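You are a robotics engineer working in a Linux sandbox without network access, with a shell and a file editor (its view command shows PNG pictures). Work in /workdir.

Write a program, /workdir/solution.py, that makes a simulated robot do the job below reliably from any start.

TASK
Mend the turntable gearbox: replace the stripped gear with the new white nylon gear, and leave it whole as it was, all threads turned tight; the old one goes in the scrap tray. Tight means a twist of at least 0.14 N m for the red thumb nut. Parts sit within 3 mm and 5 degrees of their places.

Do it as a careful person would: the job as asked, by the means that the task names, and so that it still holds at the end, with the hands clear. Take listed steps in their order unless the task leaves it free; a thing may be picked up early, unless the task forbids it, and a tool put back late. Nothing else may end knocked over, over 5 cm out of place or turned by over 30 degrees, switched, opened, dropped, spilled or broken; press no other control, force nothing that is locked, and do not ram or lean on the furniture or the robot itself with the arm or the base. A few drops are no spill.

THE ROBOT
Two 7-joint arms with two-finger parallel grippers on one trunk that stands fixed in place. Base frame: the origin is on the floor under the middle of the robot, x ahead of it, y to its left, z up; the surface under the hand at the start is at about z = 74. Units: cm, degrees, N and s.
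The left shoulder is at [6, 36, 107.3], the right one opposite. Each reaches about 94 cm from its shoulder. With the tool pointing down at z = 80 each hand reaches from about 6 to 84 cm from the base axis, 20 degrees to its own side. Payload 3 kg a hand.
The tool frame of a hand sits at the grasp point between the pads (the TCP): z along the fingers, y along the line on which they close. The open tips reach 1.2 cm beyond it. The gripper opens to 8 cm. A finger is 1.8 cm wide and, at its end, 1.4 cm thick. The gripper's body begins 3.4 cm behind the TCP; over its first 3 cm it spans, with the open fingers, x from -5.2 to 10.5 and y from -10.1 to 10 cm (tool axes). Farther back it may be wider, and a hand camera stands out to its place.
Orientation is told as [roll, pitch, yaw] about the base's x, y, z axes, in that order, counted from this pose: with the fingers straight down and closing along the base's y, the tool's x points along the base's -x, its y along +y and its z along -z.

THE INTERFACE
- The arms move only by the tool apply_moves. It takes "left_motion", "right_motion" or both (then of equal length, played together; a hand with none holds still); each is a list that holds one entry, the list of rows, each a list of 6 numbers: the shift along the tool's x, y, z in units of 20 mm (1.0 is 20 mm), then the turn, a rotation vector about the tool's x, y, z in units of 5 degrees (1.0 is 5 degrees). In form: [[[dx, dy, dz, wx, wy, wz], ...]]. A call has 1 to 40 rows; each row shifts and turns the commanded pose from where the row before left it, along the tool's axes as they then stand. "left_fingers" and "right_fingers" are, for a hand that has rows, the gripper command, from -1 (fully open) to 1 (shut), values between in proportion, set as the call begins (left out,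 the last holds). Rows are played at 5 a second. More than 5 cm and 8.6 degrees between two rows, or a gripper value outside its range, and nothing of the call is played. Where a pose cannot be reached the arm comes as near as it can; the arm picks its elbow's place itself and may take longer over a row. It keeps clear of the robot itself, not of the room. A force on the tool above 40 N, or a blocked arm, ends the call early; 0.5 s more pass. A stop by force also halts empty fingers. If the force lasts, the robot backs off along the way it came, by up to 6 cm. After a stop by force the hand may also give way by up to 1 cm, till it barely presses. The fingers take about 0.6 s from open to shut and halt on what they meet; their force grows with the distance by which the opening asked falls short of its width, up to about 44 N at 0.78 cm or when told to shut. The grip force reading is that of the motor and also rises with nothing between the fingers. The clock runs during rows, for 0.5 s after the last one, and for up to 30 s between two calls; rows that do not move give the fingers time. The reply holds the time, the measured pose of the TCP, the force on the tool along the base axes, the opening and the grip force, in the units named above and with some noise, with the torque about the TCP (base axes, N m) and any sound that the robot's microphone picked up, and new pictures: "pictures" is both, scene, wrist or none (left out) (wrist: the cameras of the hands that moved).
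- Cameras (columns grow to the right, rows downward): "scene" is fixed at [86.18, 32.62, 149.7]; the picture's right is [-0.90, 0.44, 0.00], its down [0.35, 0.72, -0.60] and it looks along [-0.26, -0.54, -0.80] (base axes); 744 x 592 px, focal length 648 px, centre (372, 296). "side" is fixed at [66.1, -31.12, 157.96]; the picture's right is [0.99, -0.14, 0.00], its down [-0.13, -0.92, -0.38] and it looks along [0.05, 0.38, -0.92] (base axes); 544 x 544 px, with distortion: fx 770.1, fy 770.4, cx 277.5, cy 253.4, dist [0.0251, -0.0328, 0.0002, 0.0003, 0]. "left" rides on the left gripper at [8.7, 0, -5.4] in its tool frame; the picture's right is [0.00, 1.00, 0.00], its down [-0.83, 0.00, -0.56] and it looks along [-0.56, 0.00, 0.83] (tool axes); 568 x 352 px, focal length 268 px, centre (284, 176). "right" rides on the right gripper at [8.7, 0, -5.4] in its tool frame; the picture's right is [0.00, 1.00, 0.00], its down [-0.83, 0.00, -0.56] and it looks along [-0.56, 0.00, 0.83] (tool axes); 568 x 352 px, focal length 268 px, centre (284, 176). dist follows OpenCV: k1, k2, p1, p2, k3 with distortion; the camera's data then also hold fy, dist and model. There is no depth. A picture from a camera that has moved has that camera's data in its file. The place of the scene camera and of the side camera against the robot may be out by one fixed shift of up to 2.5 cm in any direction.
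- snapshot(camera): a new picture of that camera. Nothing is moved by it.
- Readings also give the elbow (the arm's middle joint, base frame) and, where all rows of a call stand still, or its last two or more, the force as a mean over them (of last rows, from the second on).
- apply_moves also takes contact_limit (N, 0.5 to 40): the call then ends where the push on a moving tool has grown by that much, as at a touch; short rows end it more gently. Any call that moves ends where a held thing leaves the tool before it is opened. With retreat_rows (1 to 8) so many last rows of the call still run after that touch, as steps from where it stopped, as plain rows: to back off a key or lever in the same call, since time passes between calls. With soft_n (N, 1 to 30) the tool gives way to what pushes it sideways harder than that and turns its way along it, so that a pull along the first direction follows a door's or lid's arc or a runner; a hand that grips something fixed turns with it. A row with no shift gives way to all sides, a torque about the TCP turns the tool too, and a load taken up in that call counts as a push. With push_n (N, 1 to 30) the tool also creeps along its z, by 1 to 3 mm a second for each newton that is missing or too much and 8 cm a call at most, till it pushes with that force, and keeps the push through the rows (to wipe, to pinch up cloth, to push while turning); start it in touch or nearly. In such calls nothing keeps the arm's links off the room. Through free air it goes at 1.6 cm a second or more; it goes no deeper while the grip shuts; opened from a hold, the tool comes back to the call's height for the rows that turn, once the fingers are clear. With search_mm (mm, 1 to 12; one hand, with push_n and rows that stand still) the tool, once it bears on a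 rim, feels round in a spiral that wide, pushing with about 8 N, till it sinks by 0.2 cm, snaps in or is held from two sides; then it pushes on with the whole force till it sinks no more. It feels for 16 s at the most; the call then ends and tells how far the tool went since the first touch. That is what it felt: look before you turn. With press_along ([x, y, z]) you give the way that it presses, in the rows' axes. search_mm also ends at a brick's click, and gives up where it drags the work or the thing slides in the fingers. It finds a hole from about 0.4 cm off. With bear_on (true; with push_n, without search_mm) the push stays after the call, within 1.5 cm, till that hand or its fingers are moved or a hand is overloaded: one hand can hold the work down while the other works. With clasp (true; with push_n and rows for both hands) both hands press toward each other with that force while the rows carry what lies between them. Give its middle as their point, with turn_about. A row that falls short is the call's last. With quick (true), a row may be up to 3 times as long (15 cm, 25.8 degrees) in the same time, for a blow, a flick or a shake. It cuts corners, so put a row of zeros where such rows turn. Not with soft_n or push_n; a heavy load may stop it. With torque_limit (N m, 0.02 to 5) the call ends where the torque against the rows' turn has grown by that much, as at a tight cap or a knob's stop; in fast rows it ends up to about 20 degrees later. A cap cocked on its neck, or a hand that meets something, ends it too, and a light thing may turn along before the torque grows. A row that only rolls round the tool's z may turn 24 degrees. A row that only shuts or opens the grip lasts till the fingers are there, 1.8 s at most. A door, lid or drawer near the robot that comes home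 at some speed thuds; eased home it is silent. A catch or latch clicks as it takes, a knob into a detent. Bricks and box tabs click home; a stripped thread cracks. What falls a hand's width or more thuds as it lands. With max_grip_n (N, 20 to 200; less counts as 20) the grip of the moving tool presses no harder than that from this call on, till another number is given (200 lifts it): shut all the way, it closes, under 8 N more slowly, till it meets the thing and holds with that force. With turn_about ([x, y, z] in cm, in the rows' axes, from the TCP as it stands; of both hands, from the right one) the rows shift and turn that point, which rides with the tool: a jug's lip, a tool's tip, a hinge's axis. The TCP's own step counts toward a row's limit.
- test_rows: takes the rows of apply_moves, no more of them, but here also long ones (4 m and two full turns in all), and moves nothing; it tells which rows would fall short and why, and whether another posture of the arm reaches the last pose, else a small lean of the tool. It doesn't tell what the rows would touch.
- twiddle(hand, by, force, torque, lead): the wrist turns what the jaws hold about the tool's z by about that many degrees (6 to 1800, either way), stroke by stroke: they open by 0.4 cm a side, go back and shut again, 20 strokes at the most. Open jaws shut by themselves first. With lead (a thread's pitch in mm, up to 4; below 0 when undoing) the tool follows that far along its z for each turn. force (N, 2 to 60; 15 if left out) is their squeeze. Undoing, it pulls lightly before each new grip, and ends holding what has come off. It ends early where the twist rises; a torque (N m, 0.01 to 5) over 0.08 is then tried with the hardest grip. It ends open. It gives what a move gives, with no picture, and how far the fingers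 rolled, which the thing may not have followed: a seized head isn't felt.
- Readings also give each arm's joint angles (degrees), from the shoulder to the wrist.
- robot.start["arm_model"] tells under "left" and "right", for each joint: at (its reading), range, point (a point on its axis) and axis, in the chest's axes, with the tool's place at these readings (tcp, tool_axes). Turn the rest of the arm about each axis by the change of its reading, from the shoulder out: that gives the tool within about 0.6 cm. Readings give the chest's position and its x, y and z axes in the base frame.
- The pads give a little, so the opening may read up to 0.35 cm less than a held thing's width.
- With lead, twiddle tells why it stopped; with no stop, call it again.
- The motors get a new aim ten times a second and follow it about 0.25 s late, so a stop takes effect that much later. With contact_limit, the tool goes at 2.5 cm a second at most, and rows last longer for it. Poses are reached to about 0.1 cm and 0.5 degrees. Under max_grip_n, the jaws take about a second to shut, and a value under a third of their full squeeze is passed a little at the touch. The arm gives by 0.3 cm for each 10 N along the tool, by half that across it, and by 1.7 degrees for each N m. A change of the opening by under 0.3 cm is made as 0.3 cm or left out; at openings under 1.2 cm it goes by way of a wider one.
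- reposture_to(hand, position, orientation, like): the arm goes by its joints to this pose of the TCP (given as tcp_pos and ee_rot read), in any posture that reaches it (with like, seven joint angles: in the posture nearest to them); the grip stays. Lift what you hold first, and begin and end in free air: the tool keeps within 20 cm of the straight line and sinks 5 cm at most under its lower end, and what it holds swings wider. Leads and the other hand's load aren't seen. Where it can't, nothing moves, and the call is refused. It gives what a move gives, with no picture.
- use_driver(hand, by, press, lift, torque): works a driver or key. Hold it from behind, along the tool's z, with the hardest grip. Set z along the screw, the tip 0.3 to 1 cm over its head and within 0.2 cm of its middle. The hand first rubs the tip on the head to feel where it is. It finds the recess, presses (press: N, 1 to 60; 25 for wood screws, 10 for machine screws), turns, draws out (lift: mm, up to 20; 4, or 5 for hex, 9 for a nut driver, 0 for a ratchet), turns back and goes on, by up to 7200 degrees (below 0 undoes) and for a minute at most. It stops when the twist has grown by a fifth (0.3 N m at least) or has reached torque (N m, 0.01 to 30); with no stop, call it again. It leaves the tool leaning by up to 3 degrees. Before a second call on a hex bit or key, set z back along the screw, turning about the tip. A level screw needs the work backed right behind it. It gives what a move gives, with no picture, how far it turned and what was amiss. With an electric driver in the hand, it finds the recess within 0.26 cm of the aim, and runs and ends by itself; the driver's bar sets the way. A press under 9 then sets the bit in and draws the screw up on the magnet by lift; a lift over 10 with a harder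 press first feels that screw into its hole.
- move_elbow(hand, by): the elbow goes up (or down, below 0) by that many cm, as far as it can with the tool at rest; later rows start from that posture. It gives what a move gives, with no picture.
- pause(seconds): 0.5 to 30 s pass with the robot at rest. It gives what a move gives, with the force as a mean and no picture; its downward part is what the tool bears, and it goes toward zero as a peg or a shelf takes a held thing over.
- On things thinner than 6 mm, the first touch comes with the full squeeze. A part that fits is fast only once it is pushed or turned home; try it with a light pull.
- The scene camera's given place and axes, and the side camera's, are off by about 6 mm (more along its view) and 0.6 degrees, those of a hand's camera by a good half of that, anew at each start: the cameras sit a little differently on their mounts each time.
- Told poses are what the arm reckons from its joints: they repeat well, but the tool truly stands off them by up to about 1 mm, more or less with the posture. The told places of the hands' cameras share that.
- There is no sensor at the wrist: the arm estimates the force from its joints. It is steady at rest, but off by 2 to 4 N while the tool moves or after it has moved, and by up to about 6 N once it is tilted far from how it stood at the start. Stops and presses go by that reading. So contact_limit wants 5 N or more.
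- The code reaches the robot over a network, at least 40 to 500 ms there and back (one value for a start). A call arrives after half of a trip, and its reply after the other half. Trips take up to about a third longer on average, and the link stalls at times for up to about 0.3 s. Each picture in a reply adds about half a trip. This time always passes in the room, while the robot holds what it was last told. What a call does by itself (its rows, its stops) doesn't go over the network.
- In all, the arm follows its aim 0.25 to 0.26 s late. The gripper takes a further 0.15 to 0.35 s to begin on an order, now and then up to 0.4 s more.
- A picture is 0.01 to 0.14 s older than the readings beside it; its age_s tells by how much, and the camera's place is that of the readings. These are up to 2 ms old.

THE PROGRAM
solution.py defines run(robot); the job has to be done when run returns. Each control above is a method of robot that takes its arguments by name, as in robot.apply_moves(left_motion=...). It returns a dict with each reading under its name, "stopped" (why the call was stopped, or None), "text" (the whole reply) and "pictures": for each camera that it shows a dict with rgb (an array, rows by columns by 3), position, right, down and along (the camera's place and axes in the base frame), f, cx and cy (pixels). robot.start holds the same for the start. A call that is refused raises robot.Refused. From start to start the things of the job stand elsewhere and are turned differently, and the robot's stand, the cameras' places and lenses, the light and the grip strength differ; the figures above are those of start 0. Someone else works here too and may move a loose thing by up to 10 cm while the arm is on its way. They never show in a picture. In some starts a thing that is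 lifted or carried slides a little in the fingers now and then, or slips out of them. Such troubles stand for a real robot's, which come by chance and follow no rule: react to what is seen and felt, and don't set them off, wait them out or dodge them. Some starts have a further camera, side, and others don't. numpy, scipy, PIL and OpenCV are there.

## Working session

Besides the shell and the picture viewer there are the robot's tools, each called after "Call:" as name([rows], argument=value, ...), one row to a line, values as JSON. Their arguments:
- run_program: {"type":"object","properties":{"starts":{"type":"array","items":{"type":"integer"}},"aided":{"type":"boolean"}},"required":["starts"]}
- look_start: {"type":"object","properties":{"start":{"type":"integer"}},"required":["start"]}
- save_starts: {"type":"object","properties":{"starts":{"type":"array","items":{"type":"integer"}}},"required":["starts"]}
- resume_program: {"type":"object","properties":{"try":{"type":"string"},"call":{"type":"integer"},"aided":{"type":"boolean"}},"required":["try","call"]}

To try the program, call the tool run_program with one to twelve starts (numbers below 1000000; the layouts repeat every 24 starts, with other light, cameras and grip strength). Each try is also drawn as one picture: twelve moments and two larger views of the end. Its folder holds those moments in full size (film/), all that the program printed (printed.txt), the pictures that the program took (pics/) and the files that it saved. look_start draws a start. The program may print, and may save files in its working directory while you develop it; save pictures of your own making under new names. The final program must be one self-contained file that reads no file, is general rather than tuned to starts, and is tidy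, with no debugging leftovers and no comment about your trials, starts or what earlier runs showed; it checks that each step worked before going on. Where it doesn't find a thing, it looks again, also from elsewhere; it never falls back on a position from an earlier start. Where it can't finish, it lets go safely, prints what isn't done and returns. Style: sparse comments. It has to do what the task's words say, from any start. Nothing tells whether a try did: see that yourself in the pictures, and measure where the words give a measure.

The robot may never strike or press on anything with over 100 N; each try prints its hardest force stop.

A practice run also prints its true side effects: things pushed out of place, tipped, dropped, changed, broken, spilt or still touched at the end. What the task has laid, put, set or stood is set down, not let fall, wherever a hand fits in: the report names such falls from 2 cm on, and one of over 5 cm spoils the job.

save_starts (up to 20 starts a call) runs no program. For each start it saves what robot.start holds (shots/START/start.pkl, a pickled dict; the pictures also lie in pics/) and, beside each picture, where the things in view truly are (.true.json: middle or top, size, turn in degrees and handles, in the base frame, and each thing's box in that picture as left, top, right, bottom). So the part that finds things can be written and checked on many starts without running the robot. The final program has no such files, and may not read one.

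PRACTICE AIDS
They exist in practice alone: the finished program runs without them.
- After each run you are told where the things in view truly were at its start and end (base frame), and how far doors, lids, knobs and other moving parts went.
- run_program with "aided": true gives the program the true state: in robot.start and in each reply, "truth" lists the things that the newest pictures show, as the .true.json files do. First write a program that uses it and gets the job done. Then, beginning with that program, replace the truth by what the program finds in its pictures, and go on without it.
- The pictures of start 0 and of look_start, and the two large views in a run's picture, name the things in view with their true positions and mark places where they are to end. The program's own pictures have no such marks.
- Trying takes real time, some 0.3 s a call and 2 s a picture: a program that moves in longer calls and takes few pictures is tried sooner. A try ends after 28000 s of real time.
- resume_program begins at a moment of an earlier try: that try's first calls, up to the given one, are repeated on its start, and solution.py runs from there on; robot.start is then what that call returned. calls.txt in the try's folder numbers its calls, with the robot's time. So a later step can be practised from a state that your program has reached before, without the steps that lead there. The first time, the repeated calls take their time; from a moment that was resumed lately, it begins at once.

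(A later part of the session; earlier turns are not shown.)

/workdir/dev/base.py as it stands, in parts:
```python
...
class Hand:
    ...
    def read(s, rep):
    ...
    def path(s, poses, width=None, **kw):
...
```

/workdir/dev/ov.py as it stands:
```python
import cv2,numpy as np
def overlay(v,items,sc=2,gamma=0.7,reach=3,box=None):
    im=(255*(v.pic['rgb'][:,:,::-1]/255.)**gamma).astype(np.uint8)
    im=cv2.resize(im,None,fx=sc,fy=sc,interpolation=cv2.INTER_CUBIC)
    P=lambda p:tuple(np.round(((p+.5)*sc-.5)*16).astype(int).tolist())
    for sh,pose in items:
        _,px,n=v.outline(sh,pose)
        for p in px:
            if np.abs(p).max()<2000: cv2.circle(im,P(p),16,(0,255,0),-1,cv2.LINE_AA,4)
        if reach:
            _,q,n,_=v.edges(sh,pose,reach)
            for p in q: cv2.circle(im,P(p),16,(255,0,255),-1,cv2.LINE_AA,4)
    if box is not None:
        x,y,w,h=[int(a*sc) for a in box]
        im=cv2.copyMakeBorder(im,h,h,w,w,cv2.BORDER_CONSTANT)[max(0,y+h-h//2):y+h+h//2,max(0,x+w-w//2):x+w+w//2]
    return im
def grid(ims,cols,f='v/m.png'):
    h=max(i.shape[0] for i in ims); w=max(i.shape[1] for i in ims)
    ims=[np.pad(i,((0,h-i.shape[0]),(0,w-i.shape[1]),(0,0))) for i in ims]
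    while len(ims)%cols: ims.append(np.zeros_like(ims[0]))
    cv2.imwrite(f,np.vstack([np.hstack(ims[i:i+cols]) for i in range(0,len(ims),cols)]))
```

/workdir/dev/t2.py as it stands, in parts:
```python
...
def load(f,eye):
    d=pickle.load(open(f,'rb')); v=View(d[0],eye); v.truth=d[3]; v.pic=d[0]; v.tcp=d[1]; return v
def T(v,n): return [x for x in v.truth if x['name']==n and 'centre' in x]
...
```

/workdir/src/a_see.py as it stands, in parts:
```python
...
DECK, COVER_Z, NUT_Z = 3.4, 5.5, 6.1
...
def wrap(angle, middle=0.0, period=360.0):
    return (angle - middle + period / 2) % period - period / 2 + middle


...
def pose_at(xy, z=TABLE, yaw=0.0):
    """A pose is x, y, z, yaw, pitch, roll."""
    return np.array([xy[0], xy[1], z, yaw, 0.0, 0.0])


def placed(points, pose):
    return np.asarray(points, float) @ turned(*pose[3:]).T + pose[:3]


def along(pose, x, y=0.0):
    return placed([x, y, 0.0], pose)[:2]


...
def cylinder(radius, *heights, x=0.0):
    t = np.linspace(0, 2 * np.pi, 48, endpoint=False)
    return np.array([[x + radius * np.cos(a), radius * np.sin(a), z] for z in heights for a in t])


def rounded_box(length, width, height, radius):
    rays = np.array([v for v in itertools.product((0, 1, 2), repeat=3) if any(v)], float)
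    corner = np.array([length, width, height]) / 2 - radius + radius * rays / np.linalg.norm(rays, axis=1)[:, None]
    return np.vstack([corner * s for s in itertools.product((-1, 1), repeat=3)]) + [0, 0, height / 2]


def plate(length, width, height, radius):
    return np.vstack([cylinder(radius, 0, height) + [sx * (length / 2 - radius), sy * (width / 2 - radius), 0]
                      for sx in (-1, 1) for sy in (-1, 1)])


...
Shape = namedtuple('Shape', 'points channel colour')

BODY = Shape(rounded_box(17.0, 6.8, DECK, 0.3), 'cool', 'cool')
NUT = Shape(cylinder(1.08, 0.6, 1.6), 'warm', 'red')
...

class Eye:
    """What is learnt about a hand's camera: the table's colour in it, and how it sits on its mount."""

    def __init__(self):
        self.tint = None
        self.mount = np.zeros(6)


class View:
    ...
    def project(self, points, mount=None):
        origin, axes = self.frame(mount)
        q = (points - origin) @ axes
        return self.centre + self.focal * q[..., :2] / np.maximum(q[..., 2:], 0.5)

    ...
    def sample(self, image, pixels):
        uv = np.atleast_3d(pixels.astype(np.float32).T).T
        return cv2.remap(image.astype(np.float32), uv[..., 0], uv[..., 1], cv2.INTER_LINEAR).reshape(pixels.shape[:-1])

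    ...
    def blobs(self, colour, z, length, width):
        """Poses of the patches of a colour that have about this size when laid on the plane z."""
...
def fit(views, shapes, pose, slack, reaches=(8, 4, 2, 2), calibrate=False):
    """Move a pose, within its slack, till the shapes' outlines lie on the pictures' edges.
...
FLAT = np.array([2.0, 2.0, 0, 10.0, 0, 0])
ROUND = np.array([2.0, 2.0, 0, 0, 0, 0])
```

```bash
cd /workdir && python - <<'E'
s=open('src/a_see.py').read()
a=s.index("BODY = Shape"); b=s.index("class Eye")
s=s[:a]+'''BODY = [Shape(rounded_box(17.0, 6.8, DECK - 0.11, 0.41) + [0, 0, 0.11], 'cool', 'cool')]
NUT = [Shape(cylinder(1.065, 0.55, 1.44), 'warm', 'red'), Shape(cylinder(0.6, 0, 0.55), 'warm', 'red')]
TRAY = [Shape(plate(11.0, 8.5, 2.8, 0.8), 'warm', 'red')]
NEW_GEAR = [Shape(cylinder(1.66, 0, 0.8), 'cool', 'grey'), Shape(cylinder(0.7, 0.8, 2.0), 'cool', 'grey')]
BORE = [Shape(cylinder(0.25, 2.0), 'dark', None)]


def seated_nut(stud):
    return [shape._replace(points=shape.points + [stud, 0, NUT_Z]) for shape in NUT]


'''+s[b:]
open('src/a_see.py','w').write(s)
E
cat > dev/t5.py <<'E'
import sys; sys.path.insert(0,'dev')
from t2 import *
NU=seated_nut(-7.2)+seated_nut(7.2)
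E=[];E2=[]
for st in range(12):
    P=[]
    for h in 'rl':
        eye=Eye(); t0=time.time()
        v=load(f'runs/011_start{st}/{h}o.pkl',eye)
        c=T(v,'gearbox cover')[0]; tc=np.array([*c['centre'][:2],c['yaw']])
        r=[fit([v],BODY+NU,p,FLAT,(12,8,4,3,2)) for p in v.blobs('blue',76,(14,25),(5,14))]
        p,s=max(r,key=lambda x:x[1]); p[3]=wrap(p[3],tc[2],180)
        out='%d %s %s %.2f 2nd %.2f'%(st,h,p[[0,1,3]]-tc,s,sorted([0]+[x[1] for x in r])[-2])
        vs=[load(f'runs/011_start{st}/{h}v{k}.pkl',eye) for k in range(5)]
        p,s=fit(vs,BODY+NU,p,FLAT,(24,16,8,4,2,2,2),True)
        out+=' cal %s %.2f m %s'%(p[[0,1,3]]-tc,s,eye.mount)
        e=np.array([fit([w],BODY,p,FLAT,(4,2,2))[0]-p for w in vs])[:,[0,1,3]]
        e2=np.array([fit([w],BODY+NU,p,FLAT,(4,2,2))[0]-p for w in vs])[:,[0,1,3]]
        E.append(e);E2.append(e2)
        print(out,'body',np.abs(e).max(0),'all',np.abs(e2).max(0))
E=np.array(E);E2=np.array(E2)
np.set_printoptions(precision=3)
print(np.sqrt((E**2).mean(0)));print(np.sqrt((E2**2).mean(0)));print(np.sqrt(((E-E2)**2).mean(0)))
E
python dev/t5.py
```

```text
0 r [ 1.09 -0.21  0.29] 0.87 2nd 0.16 cal [ 0.13 -0.16  0.33] 0.81 m [ 0.01 -0.58  0.1   0.41  0.16 -0.04] body [0.07 0.1  0.42] all [0.04 0.01 0.12]
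0 l [ 1.4  -0.17 -0.16] 0.66 2nd 0.00 cal [ 0.   -0.17 -0.09] 0.78 m [-0.16  0.09  0.21  0.01  0.17  0.24] body [0.12 0.03 0.56] all [0.01 0.03 0.08]
1 r [0.4  0.36 0.95] 0.60 2nd 0.00 cal [ 0.07 -0.04 -0.01] 0.79 m [-0.63  0.19 -0.79  0.6   0.33  0.38] body [0.13 0.04 0.11] all [0.07 0.02 0.35]
1 l [-0.11  0.49 -0.42] 0.83 2nd 0.00 cal [ 0.    0.05 -0.04] 0.79 m [-0.15  0.11  0.06 -0.08 -0.39 -0.19] body [0.03 0.06 0.22] all [0.02 0.02 0.14]
2 r [ 0.36 -0.14  0.54] 0.90 2nd 0.00 cal [0.07 0.1  0.5 ] 0.78 m [ 0.19 -0.19 -0.05  0.08  0.23  0.11] body [0.06 0.08 0.34] all [0.05 0.02 0.05]
2 l [ 0.16 -0.   -0.03] 0.60 2nd 0.00 cal [-0.06  0.1   0.24] 0.81 m [ 0.15  0.05 -0.52  0.1   0.05  0.09] body [0.01 0.07 0.24] all [0.01 0.02 0.11]
3 r [ 1.19 -1.12  0.33] 0.49 2nd 0.00 cal [-0.09 -0.06  0.45] 0.53 m [ 0.39 -0.15  0.11  0.88  0.13 -0.02] body [0.1  0.07 0.2 ] all [0.06 0.08 0.5 ]
3 l [-0.04 -0.75  0.4 ] 0.49 2nd 0.00 cal [-0.06  0.12  0.03] 0.82 m [ 0.08  0.36  0.76 -0.32  0.36  0.28] body [0.05 0.03 0.3 ] all [0.01 0.02 0.08]
4 r [-0.12  0.   -2.09] 0.38 2nd 0.00 cal [-0.16 -0.    0.52] 0.82 m [ 0.14  0.26 -0.26  0.05  0.15  0.08] body [0.04 0.03 0.15] all [0.01 0.03 0.1 ]
4 l [ 0.17 -0.01 -2.06] 0.39 2nd 0.00 cal [-0.09  0.02  0.4 ] 0.80 m [ 0.28  0.09 -0.57 -0.11 -0.2  -0.25] body [0.04 0.07 0.13] all [0.05 0.04 0.11]
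5 r [-0.28  0.54  0.99] 0.83 2nd 0.00 cal [-0.09  0.05  0.75] 0.85 m [-0.12  0.01  0.58 -0.01 -0.35 -0.15] body [0.03 0.06 0.22] all [0.03 0.02 0.25]
5 l [ 0.75 -0.39  0.48] 0.75 2nd 0.00 cal [ 0.02 -0.06  0.47] 0.79 m [0.08 0.12 0.14 0.25 0.06 0.03] body [0.03 0.04 0.25] all [0.04 0.03 0.11]
6 r [ 0.88 -0.34 -0.9 ] 0.74 2nd 0.00 cal [ 0.08  0.04 -0.92] 0.80 m [0.21 0.07 0.5  0.25 0.27 0.12] body [0.13 0.05 0.24] all [0.05 0.01 0.04]
6 l [ 0.93 -0.29 -1.06] 0.59 2nd 0.00 cal [ 0.04  0.04 -0.95] 0.86 m [ 0.14  0.08 -0.46  0.03  0.42  0.29] body [0.03 0.03 0.23] all [0.03 0.02 0.16]
7 r [ 0.09  0.07 -0.08] 0.75 2nd 0.19 cal [-0.02  0.11 -0.34] 0.82 m [-0.01  0.41  0.64  0.03 -0.01  0.01] body [0.03 0.07 0.14] all [0.04 0.01 0.09]
7 l [ 0.24 -0.02 -0.13] 0.89 2nd 0.00 cal [ 0.12  0.07 -0.23] 0.81 m [-0.14 -0.15  0.24 -0.22  0.37  0.28] body [0.01 0.02 0.11] all [0.02 0.01 0.24]
8 r [-0.04 -0.19 -0.87] 0.89 2nd 0.19 cal [-0.13  0.04 -0.87] 0.78 m [ 0.16 -0.14  0.28  0.05  0.22  0.18] body [0.05 0.08 0.27] all [0.01 0.03 0.21]
8 l [ 0.48 -0.21 -0.46] 0.75 2nd 0.15 cal [ 0.06  0.09 -0.34] 0.81 m [ 0.17  0.32  0.49 -0.1  -0.16 -0.08] body [0.08 0.02 0.31] all [0.03 0.01 0.11]
9 r [ 0.31 -0.2  -0.17] 0.80 2nd 0.00 cal [-0.01 -0.1   0.07] 0.86 m [-0.01 -0.14 -0.32  0.19  0.28  0.22] body [0.02 0.02 0.19] all [0.01 0.01 0.09]
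9 l [ 1.25  0.24 -0.41] 0.69 2nd 0.00 cal [-0.01  0.07 -0.02] 0.82 m [ 0.01 -0.51 -0.23 -0.05 -0.01 -0.03] body [0.13 0.04 0.29] all [0.06 0.03 0.12]
10 r [ 0.02 -0.18  0.28] 0.91 2nd 0.18 cal [0.08 0.   0.28] 0.76 m [ 0.25  0.08  0.14  0.09  0.05 -0.07] body [0.03 0.04 0.29] all [0.04 0.04 0.2 ]
10 l [ 1.47 -0.5   0.05] 0.71 2nd 0.00 cal [ 0.1  -0.02  0.59] 0.78 m [ 0.4  -0.12 -0.31  0.09 -0.01 -0.06] body [0.02 0.05 0.56] all [0.03 0.03 0.15]
11 r [ 0.14  0.07 -0.27] 0.72 2nd 0.34 cal [ 0.1   0.15 -0.22] 0.80 m [ 0.08  0.09 -0.34 -0.05  0.28  0.19] body [0.08 0.05 0.2 ] all [0.1  0.05 0.15]
11 l [ 0.64  0.28 -0.61] 0.57 2nd 0.31 cal [ 0.04 -0.07 -0.7 ] 0.79 m [-0.2   0.19  0.37  0.26  0.14  0.15] body [0.08 0.05 0.19] all [0.07 0.03 0.19]
[[0.023 0.028 0.133]
 [0.034 0.024 0.121]
 [0.035 0.045 0.099]
 [0.036 0.024 0.154]
 [0.052 0.025 0.247]]
[[0.017 0.012 0.094]
 [0.033 0.02  0.107]
 [0.017 0.021 0.061]
 [0.022 0.015 0.142]
 [0.033 0.019 0.116]]
[[0.013 0.024 0.108]
 [0.034 0.02  0.116]
 [0.031 0.034 0.12 ]
 [0.026 0.018 0.189]
 [0.036 0.016 0.253]]
```

```bash
cd /workdir && sed -i 's/(24,16,8,4,2,2,2)/(24,24,16,16,12,8,8,4,4,2,2)/; s/p,FLAT,(12,8,4,3,2))/p,FLAT+[0,0,.5,0,0,0],(12,12,8,6,4,3,2))/; s/p\[3\]=wrap/p[2]=74; p[3]=wrap/' dev/t5.py && python dev/t5.py | cut -c1-110 | awk 'NR<=24{print} NR>24&&NR<30{print}'
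cat > dev/t6.py <<'E'
import sys; sys.path.insert(0,'dev')
from t2 import *
from ov import *
NU=seated_nut(-7.2)+seated_nut(7.2)
def calib(st,h):
    eye=Eye(); v=load(f'runs/011_start{st}/{h}o.pkl',eye)
    c=T(v,'gearbox cover')[0]; p=pose_at(c['centre'],yaw=c['yaw'])
    vs=[load(f'runs/011_start{st}/{h}v{k}.pkl',eye) for k in range(5)]
    p,s=fit(vs,BODY+NU,p,FLAT,(24,24,16,16,12,8,8,4,4,2,2),True)
    return eye,v,p
if __name__=='__main__':
  ims=[]
  for st in range(12):
    eye,v,p=calib(st,'l'); g=np.array(T(v,'white nylon gear')[0]['centre'][:2]); t=T(v,'scrap tray')[0]
    out='%d'%st
    for w in (v,load(f'runs/011_start{st}/g0.pkl',eye)):
        r=[fit([w],NEW_GEAR,q,ROUND,(8,4,2,2)) for q in w.blobs('grey',74.6,(2.8,6),(2.5,5))]
        r=[(q,s,*fit([w],BORE,q,ROUND*.1,(3,2,2))) for q,s in r]
        out+=' | '+' '.join('%s %.2f %s %.2f;'%(q[:2]-g,s,(b-q)[:2],sb) for q,s,b,sb in r)
    q,s,b,sb=max(r,key=lambda x:x[1])
    ims.append(overlay(w,[(x,q) for x in NEW_GEAR+BORE],sc=3,reach=2,box=(*w.project(q[:3]+[0,0,1]),90,90)))
    r=[fit([v],TRAY,q,FLAT,(10,6,3,2)) for q in v.blobs('red',75.4,(9,17),(6,14))]
    out+=' | tray '+' '.join('%s %.0f %.2f'%(q[:2]-t['centre'][:2],wrap(q[3]-t['yaw'],0,180),s) for q,s in r)
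    print(out)
  grid(ims,6)
E
python dev/t6.py
```

```text
0 r [ 0.92 -0.22  0.11] 0.92 2nd 0.19 cal [ 0.13 -0.16  0.33] 0.80 m [ 0.   -0.58  0.1   0.4   0.16 -0.04] bod
0 l [ 2.27 -0.56  0.73] 0.75 2nd 0.00 cal [ 0.01 -0.17 -0.08] 0.79 m [-0.16  0.09  0.21 -0.01  0.17  0.24] bod
1 r [1.6  0.41 0.24] 0.86 2nd 0.00 cal [ 0.07 -0.04 -0.02] 0.80 m [-0.63  0.2  -0.79  0.61  0.33  0.38] body [
1 l [ 0.81  0.4  -0.13] 0.87 2nd 0.00 cal [ 0.    0.05 -0.04] 0.79 m [-0.15  0.11  0.06 -0.08 -0.39 -0.19] bod
2 r [ 0.4  -0.14  0.5 ] 0.92 2nd 0.00 cal [0.07 0.1  0.51] 0.79 m [ 0.2  -0.18 -0.05  0.08  0.22  0.1 ] body [
2 l [ 0.33 -0.05  0.17] 0.94 2nd 0.00 cal [-0.06  0.1   0.23] 0.82 m [ 0.15  0.05 -0.52  0.1   0.05  0.09] bod
3 r [ 1.52 -1.33  0.33] 0.70 2nd 0.00 cal [-0.11 -0.04  0.29] 0.79 m [ 0.4  -0.3   0.13  0.27  0.13  0.04] bod
3 l [ 0.28 -0.97  0.46] 0.72 2nd 0.00 cal [-0.06  0.12  0.01] 0.81 m [ 0.08  0.36  0.76 -0.31  0.39  0.3 ] bod
4 r [ 0.74 -0.1  -1.12] 0.63 2nd 0.00 cal [-0.16 -0.    0.52] 0.82 m [ 0.15  0.26 -0.26  0.04  0.14  0.08] bod
4 l [ 1.02 -0.16 -1.2 ] 0.64 2nd 0.00 cal [-0.09  0.02  0.41] 0.79 m [ 0.28  0.09 -0.57 -0.1  -0.2  -0.26] bod
5 r [-0.37  0.49  0.86] 0.88 2nd 0.00 cal [-0.09  0.05  0.75] 0.85 m [-0.12  0.01  0.58 -0.01 -0.35 -0.16] bod
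5 l [ 0.97 -0.35  0.24] 0.90 2nd 0.00 cal [ 0.02 -0.06  0.47] 0.80 m [0.08 0.12 0.14 0.25 0.06 0.03] body [0.0
6 r [ 1.09 -0.39 -0.56] 0.82 2nd 0.00 cal [ 0.08  0.04 -0.92] 0.81 m [0.21 0.07 0.5  0.25 0.27 0.12] body [0.1
6 l [ 1.16 -0.37 -0.85] 0.78 2nd 0.00 cal [ 0.04  0.04 -0.94] 0.86 m [ 0.14  0.08 -0.46  0.03  0.41  0.28] bod
7 r [0.18 0.06 0.1 ] 0.88 2nd 0.24 cal [-0.02  0.11 -0.34] 0.82 m [-0.01  0.41  0.64  0.03 -0.01  0.01] body [
7 l [ 0.24 -0.02 -0.12] 0.89 2nd 0.00 cal [ 0.12  0.07 -0.22] 0.81 m [-0.14 -0.15  0.24 -0.22  0.36  0.28] bod
8 r [ 1.03 -0.31 -0.46] 0.87 2nd 0.20 cal [-0.13  0.04 -0.88] 0.77 m [ 0.16 -0.14  0.28  0.04  0.23  0.18] bod
8 l [ 0.65 -0.23 -0.25] 0.87 2nd 0.24 cal [ 0.06  0.09 -0.34] 0.81 m [ 0.17  0.32  0.49 -0.1  -0.16 -0.08] bod
9 r [ 1.35 -0.14  0.38] 0.88 2nd 0.00 cal [-0.01 -0.1   0.08] 0.86 m [-0.01 -0.14 -0.32  0.19  0.28  0.22] bod
9 l [1.53 0.12 0.34] 0.88 2nd 0.00 cal [-0.01  0.07 -0.02] 0.83 m [ 0.01 -0.51 -0.23 -0.04 -0.   -0.03] body [
10 r [ 0.13 -0.18  0.25] 0.89 2nd 0.22 cal [0.08 0.   0.29] 0.76 m [ 0.25  0.08  0.14  0.1   0.05 -0.07] body 
10 l [ 1.61 -0.52  0.18] 0.73 2nd 0.00 cal [ 0.1  -0.02  0.59] 0.78 m [ 0.4  -0.11 -0.31  0.09 -0.01 -0.06] bo
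11 r [0.88 0.07 0.36] 0.74 2nd 0.33 cal [ 0.11  0.15 -0.23] 0.80 m [ 0.07  0.1  -0.34 -0.05  0.29  0.19] body 
11 l [ 1.15 -0.36  3.21] 0.55 2nd 0.29 cal [ 0.04 -0.07 -0.69] 0.79 m [-0.2   0.18  0.37  0.25  0.15  0.15] bo
[[0.024 0.028 0.137]
 [0.026 0.024 0.119]
 [0.032 0.043 0.103]
 [0.037 0.026 0.146]
 [0.053 0.026 0.256]]
0 | [ 0.3  -0.06] 0.85 [-0.31 -0.18] 1.00; [ -0.57 -12.4 ] 0.33 [0. 0.] 0.00; | [ 0.14 -0.28] 0.51 [-0.2   0.14] 1.00; | tray [-0.38 -0.15] -0 0.50
1 | [0.43 0.23] 0.94 [-0.06  0.01] 0.00; | [0.09 0.15] 0.50 [-0.2  -0.14] 1.00; | tray [-0.24  0.08] -1 0.49
2 | [0.34 0.16] 0.94 [-0.36 -0.21] 1.00; | [ 0.09 -0.01] 0.51 [-0.2  -0.02] 1.00; | tray [ 0.14 -0.14] -0 0.55
3 | [0.23 0.14] 0.88 [-0.   -0.03] 0.00; [-14.08  -9.63] 0.39 [0. 0.] 0.00; | [0.02 0.04] 0.54 [-0.13 -0.06] 0.82; | tray [0.03 0.15] -0 0.52
4 | [0.37 0.18] 0.91 [-0.43 -0.18] 1.00; | [0.17 0.02] 0.51 [-0.24  0.06] 1.00; | tray [-0.23  0.13] 0 0.51
5 | [0.38 0.12] 0.83 [-0.39 -0.25] 1.00; | [ 0.16 -0.07] 0.47 [-0.19  0.07] 1.00; | tray [-0.18 -0.02] -0 0.54
6 | [0.58 0.09] 0.86 [-0.37 -0.22] 1.00; | [ 0.24 -0.11] 0.51 [-0.21  0.07] 1.00; | tray [ 0.2  -0.28] -0 0.56
7 | [0.43 0.2 ] 0.89 [-0.36 -0.1 ] 1.00; | [0.17 0.08] 0.53 [-0.2   0.03] 1.00; | tray [-0.12  0.23] -0 0.51
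8 | [0.34 0.16] 0.77 [-0.29 -0.21] 1.00; | [0.16 0.07] 0.49 [0. 0.] 0.00; | tray [0.05 0.05] 0 0.67
9 | [0.43 0.2 ] 0.82 [0.04 0.07] 0.00; | [0.11 0.04] 0.52 [-0.25  0.01] 1.00; | tray [-0.26  0.14] 0 0.52
10 | [0.19 0.  ] 0.97 [-0.4  -0.15] 1.00; | [ 0.18 -0.1 ] 0.50 [0. 0.] 0.00; | tray [-0.08 -0.06] 0 0.52
11 | [ 0.48 -0.09] 0.89 [-0.4  -0.11] 1.00; | [ 0.19 -0.18] 0.55 [-0.21  0.1 ] 1.00; | tray [-0.29  0.05] 0 0.54
```

View /workdir/v/m.png

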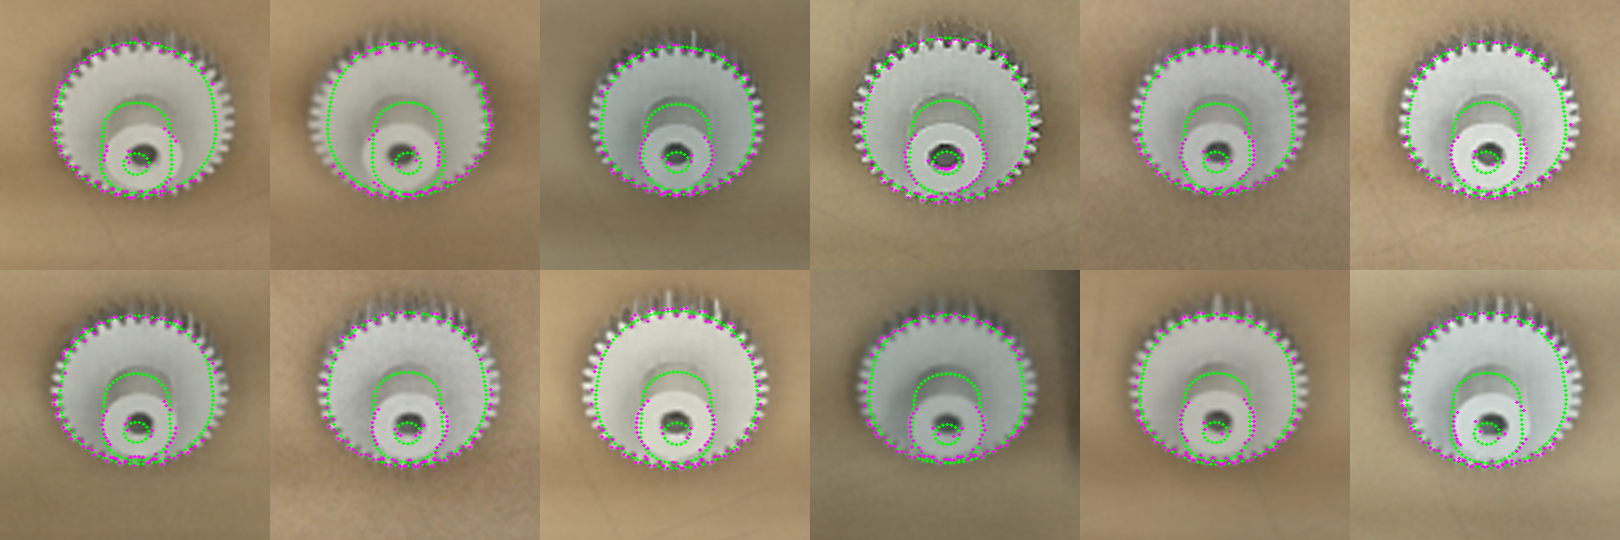

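```bash
cd /workdir && python - <<'E'
s=open('src/a_see.py').read()
s=s.replace("NEW_GEAR = [Shape(cylinder(1.66, 0, 0.8), 'cool', 'grey'), Shape(cylinder(0.7, 0.8, 2.0), 'cool', 'grey')]","DISC = [Shape(cylinder(1.68, 0.7, 0.8), 'cool', 'grey')]")
s+='''

def find_bore(view, pose, span):
    """The pose of a gear near this one, from the dark spot in its hub, and that spot's contrast."""
    steps = np.arange(-span, span + 0.01, 0.05)
    shifts = np.array([[x, y, 0] for x in steps for y in steps])

    def darkness(radius):
        ring = placed(cylinder(radius, 2.0)[::4], pose)
        return view.sample(view.channels['dark'], view.project(ring + shifts[:, None]))

    contrast = 1 - darkness(0.1).mean(axis=1) / np.sort(darkness(0.45), axis=1)[:, -2]
    best = np.argmax(contrast)
    pose, score = fit([view], BORE, pose + [*shifts[best], 0, 0, 0], ROUND / 10, (3, 2, 2))
    return pose, contrast[best] * (score > 0.6)
'''
open('src/a_see.py','w').write(s)
E
cat > dev/t7.py <<'E'
import sys; sys.path.insert(0,'dev')
from t6 import *
def spec(w,q,r=1.66,z=.8):
    t=np.linspace(0,2*np.pi,360,endpoint=False)
    P=np.column_stack([r*np.cos(t),r*np.sin(t),np.full(360,z)])+q[:3]
    s=-w.sample(w.channels['dark'],w.project(P)); F=np.fft.rfft(s-s.mean())/180
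    return F
ims=[]
for st in range(12):
    eye,v,p=calib(st,'l'); G=T(v,'white nylon gear')[0]; g=np.array(G['centre'][:2])
    out='%d'%st
    for w in (v,load(f'runs/011_start{st}/g0.pkl',eye)):
        q,s=max([fit([w],DISC,q,ROUND,(8,4,2,2)) for q in w.blobs('grey',74.6,(2.8,6),(2.5,5))],key=lambda x:x[1])
        b,sb=find_bore(w,q,.5)
        out+=' | %s %.2f %s %.2f'%(q[:2]-g,s,(b[:2]-g),sb)
    F=spec(w,b); n=20+np.argmax(abs(F[20:50])); ph=-np.degrees(np.angle(F[n]))/n
    out+=' N %d amp %.0f ph %.1f'%(n,abs(F[n]),wrap(ph-G['yaw'],0,360/n))
    try:
      for k in ('00','01','02','04'):
        w=load(f'runs/011_start{st}/c{k}.pkl',eye)
        q=pose_at(w.tcp,w.tcp[2]-2.15); b2,sb=find_bore(w,q,.5); out+=' h %s %.2f'%((b2-q)[:2],sb)
      ims.append(overlay(w,[(x,b2) for x in DISC+BORE],sc=2,reach=0,box=(*w.project(q[:3]+[0,0,1]),130,130)))
    except Exception as e: print(e)
    print(out)
grid(ims,6)
eye=calib(1,'l')[0]
for f in ('g0','g1','g2'):
    w=load(f'runs/007_start1/{f}.pkl',eye); c=T(w,'stripped gear')[0]
    p,s=fit([w],BODY,pose_at((66.1,-5.8),yaw=-15),FLAT,(8,8,4,2,2))
    for nm,x,r in (('old',.3,1.66),('brass',-3,1.36),('black',3.7,1.46)):
        F=spec(w,pose_at(along(p,x),77.4),r); n=20+np.argmax(abs(F[20:50])); print(f,nm,p[[0,1,3]],round(s,2),n,round(abs(F[n])),'%.1f'%wrap(-np.degrees(np.angle(F[n]))/n-p[3],0,360/n))
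E
python dev/t7.py
```

```text
0 | [-0.13 -0.15] 0.68 [-0.04 -0.25] 0.44 | [ 0.01 -0.13] 0.38 [-0.07 -0.14] 0.65 N 35 amp 7 ph 4.4 h [ 0.06 -0.05] 0.34 h [ 0.15 -0.06] 0.32 h [-0.01 -0.05] 0.41 h [-0.05 -0.02] 0.31
1 | [-0.16 -0.04] 0.57 [-0.04 -0.03] 0.24 | [-0.06  0.21] 0.49 [-0.12  0.02] 0.64 N 35 amp 5 ph 4.7 h [ 0.04 -0.03] 0.28 h [-0.03 -0.02] 0.29 h [-0.14 -0.01] 0.32 h [-0.13  0.  ] 0.28
2 | [-0.18 -0.07] 0.62 [-0.08 -0.08] 0.40 | [-0.04 -0.04] 0.40 [-0.11 -0.03] 0.64 N 35 amp 7 ph -4.7 h [-0.26 -0.1 ] 0.28 h [-0.31 -0.05] 0.25 h [-0.25 -0.06] 0.31 h [-0.49 -0.03] 0.24
3 | [-0.34  0.07] 0.85 [-0.36 -0.02] 0.49 | [-0.06  0.03] 0.55 [-0.12 -0.02] 0.64 N 35 amp 13 ph 3.8 h [0.12 0.1 ] 0.00 h [0.02 0.09] 0.00 h [-0.14  0.1 ] 0.00 h [-0.07 -0.19] 0.00
4 | [-0.23 -0.02] 0.68 [-0.13 -0.03] 0.33 | [ 0.02 -0.02] 0.38 [-0.07  0.08] 0.64 N 35 amp 6 ph -4.0 h [-0.22  0.08] 0.24 h [-0.16  0.08] 0.25 h [-0.22  0.1 ] 0.26 h [-0.44  0.12] 0.24
5 | [-0.14 -0.27] 0.71 [-0.09 -0.18] 0.43 | [ 0.04 -0.03] 0.36 [-0.04  0.01] 0.67 N 36 amp 11 ph -0.1 h [-0.35  0.03] 0.22 h [-0.19 -0.06] 0.17 h [-0.39  0.06] 0.27 h [-0.46  0.11] 0.19
6 | [ 0.03 -0.1 ] 0.63 [ 0.15 -0.18] 0.34 | [ 0.07 -0.03] 0.35 [ 0.02 -0.04] 0.68 N 35 amp 7 ph 4.0 h [-0.16 -0.01] 0.25 h [-0.06 -0.02] 0.21 h [-0.09 -0.02] 0.27 h [-0.03  0.  ] 0.20
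7 | [ 0.01 -0.02] 0.64 [0.03 0.11] 0.45 | [0.03 0.3 ] 0.46 [-0.05  0.13] 0.66 N 36 amp 7 ph 0.3 h [-0.36 -0.04] 0.31 h [-0.47 -0.05] 0.30 h [-0.45 -0.07] 0.41 h [-0.52  0.  ] 0.28
8 | [-0.05  0.08] 0.66 [ 0.03 -0.07] 0.50 | [-0.01  0.04] 0.39 [-0.09  0.05] 0.65 N 35 amp 10 ph -5.1 h [-0.14  0.06] 0.28 h [-0.14  0.06] 0.25 h [-0.1   0.08] 0.34 h [-0.12  0.12] 0.24
9 | [-0.14 -0.2 ] 0.70 [-0.08 -0.11] 0.17 | [-0.1   0.26] 0.55 [-0.15  0.05] 0.63 N 35 amp 4 ph -4.5 h [-0.08  0.01] 0.27 h [-0.06  0.03] 0.19 h [-0.03 -0.  ] 0.28 h [-0.28  0.08] 0.18
10 | [-0.35 -0.14] 0.63 [-0.27 -0.18] 0.28 | [-0.01 -0.26] 0.49 [-0.09 -0.04] 0.63 N 35 amp 5 ph -4.6 h [-0.57  0.02] 0.16 h [-0.46  0.  ] 0.17 h [-0.48 -0.01] 0.23 h [-0.49  0.  ] 0.16
11 | [-0.05 -0.29] 0.69 [ 0.02 -0.23] 0.38 | [ 0.07 -0.14] 0.37 [-0.03 -0.07] 0.68 N 35 amp 9 ph 5.0 h [-0.65 -0.03] 0.08 h [-0.62  0.04] 0.00 h [-0.62  0.01] 0.20 h [-0.61  0.08] -0.00
g0 old [ 66.1   -5.64 -14.81] 0.93 36 2 -0.1
g0 brass [ 66.1   -5.64 -14.81] 0.93 30 3 6.0
g0 black [ 66.1   -5.64 -14.81] 0.93 27 1 -6.6
g1 old [ 66.11  -5.63 -14.74] 0.96 36 5 -0.2
g1 brass [ 66.11  -5.63 -14.74] 0.96 29 4 -0.9
g1 black [ 66.11  -5.63 -14.74] 0.96 30 1 0.2
g2 old [ 66.19  -5.69 -14.76] 0.95 34 2 -0.2
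g2 brass [ 66.19  -5.69 -14.76] 0.95 29 2 -6.0
g2 black [ 66.19  -5.69 -14.76] 0.95 20 1 3.0
```

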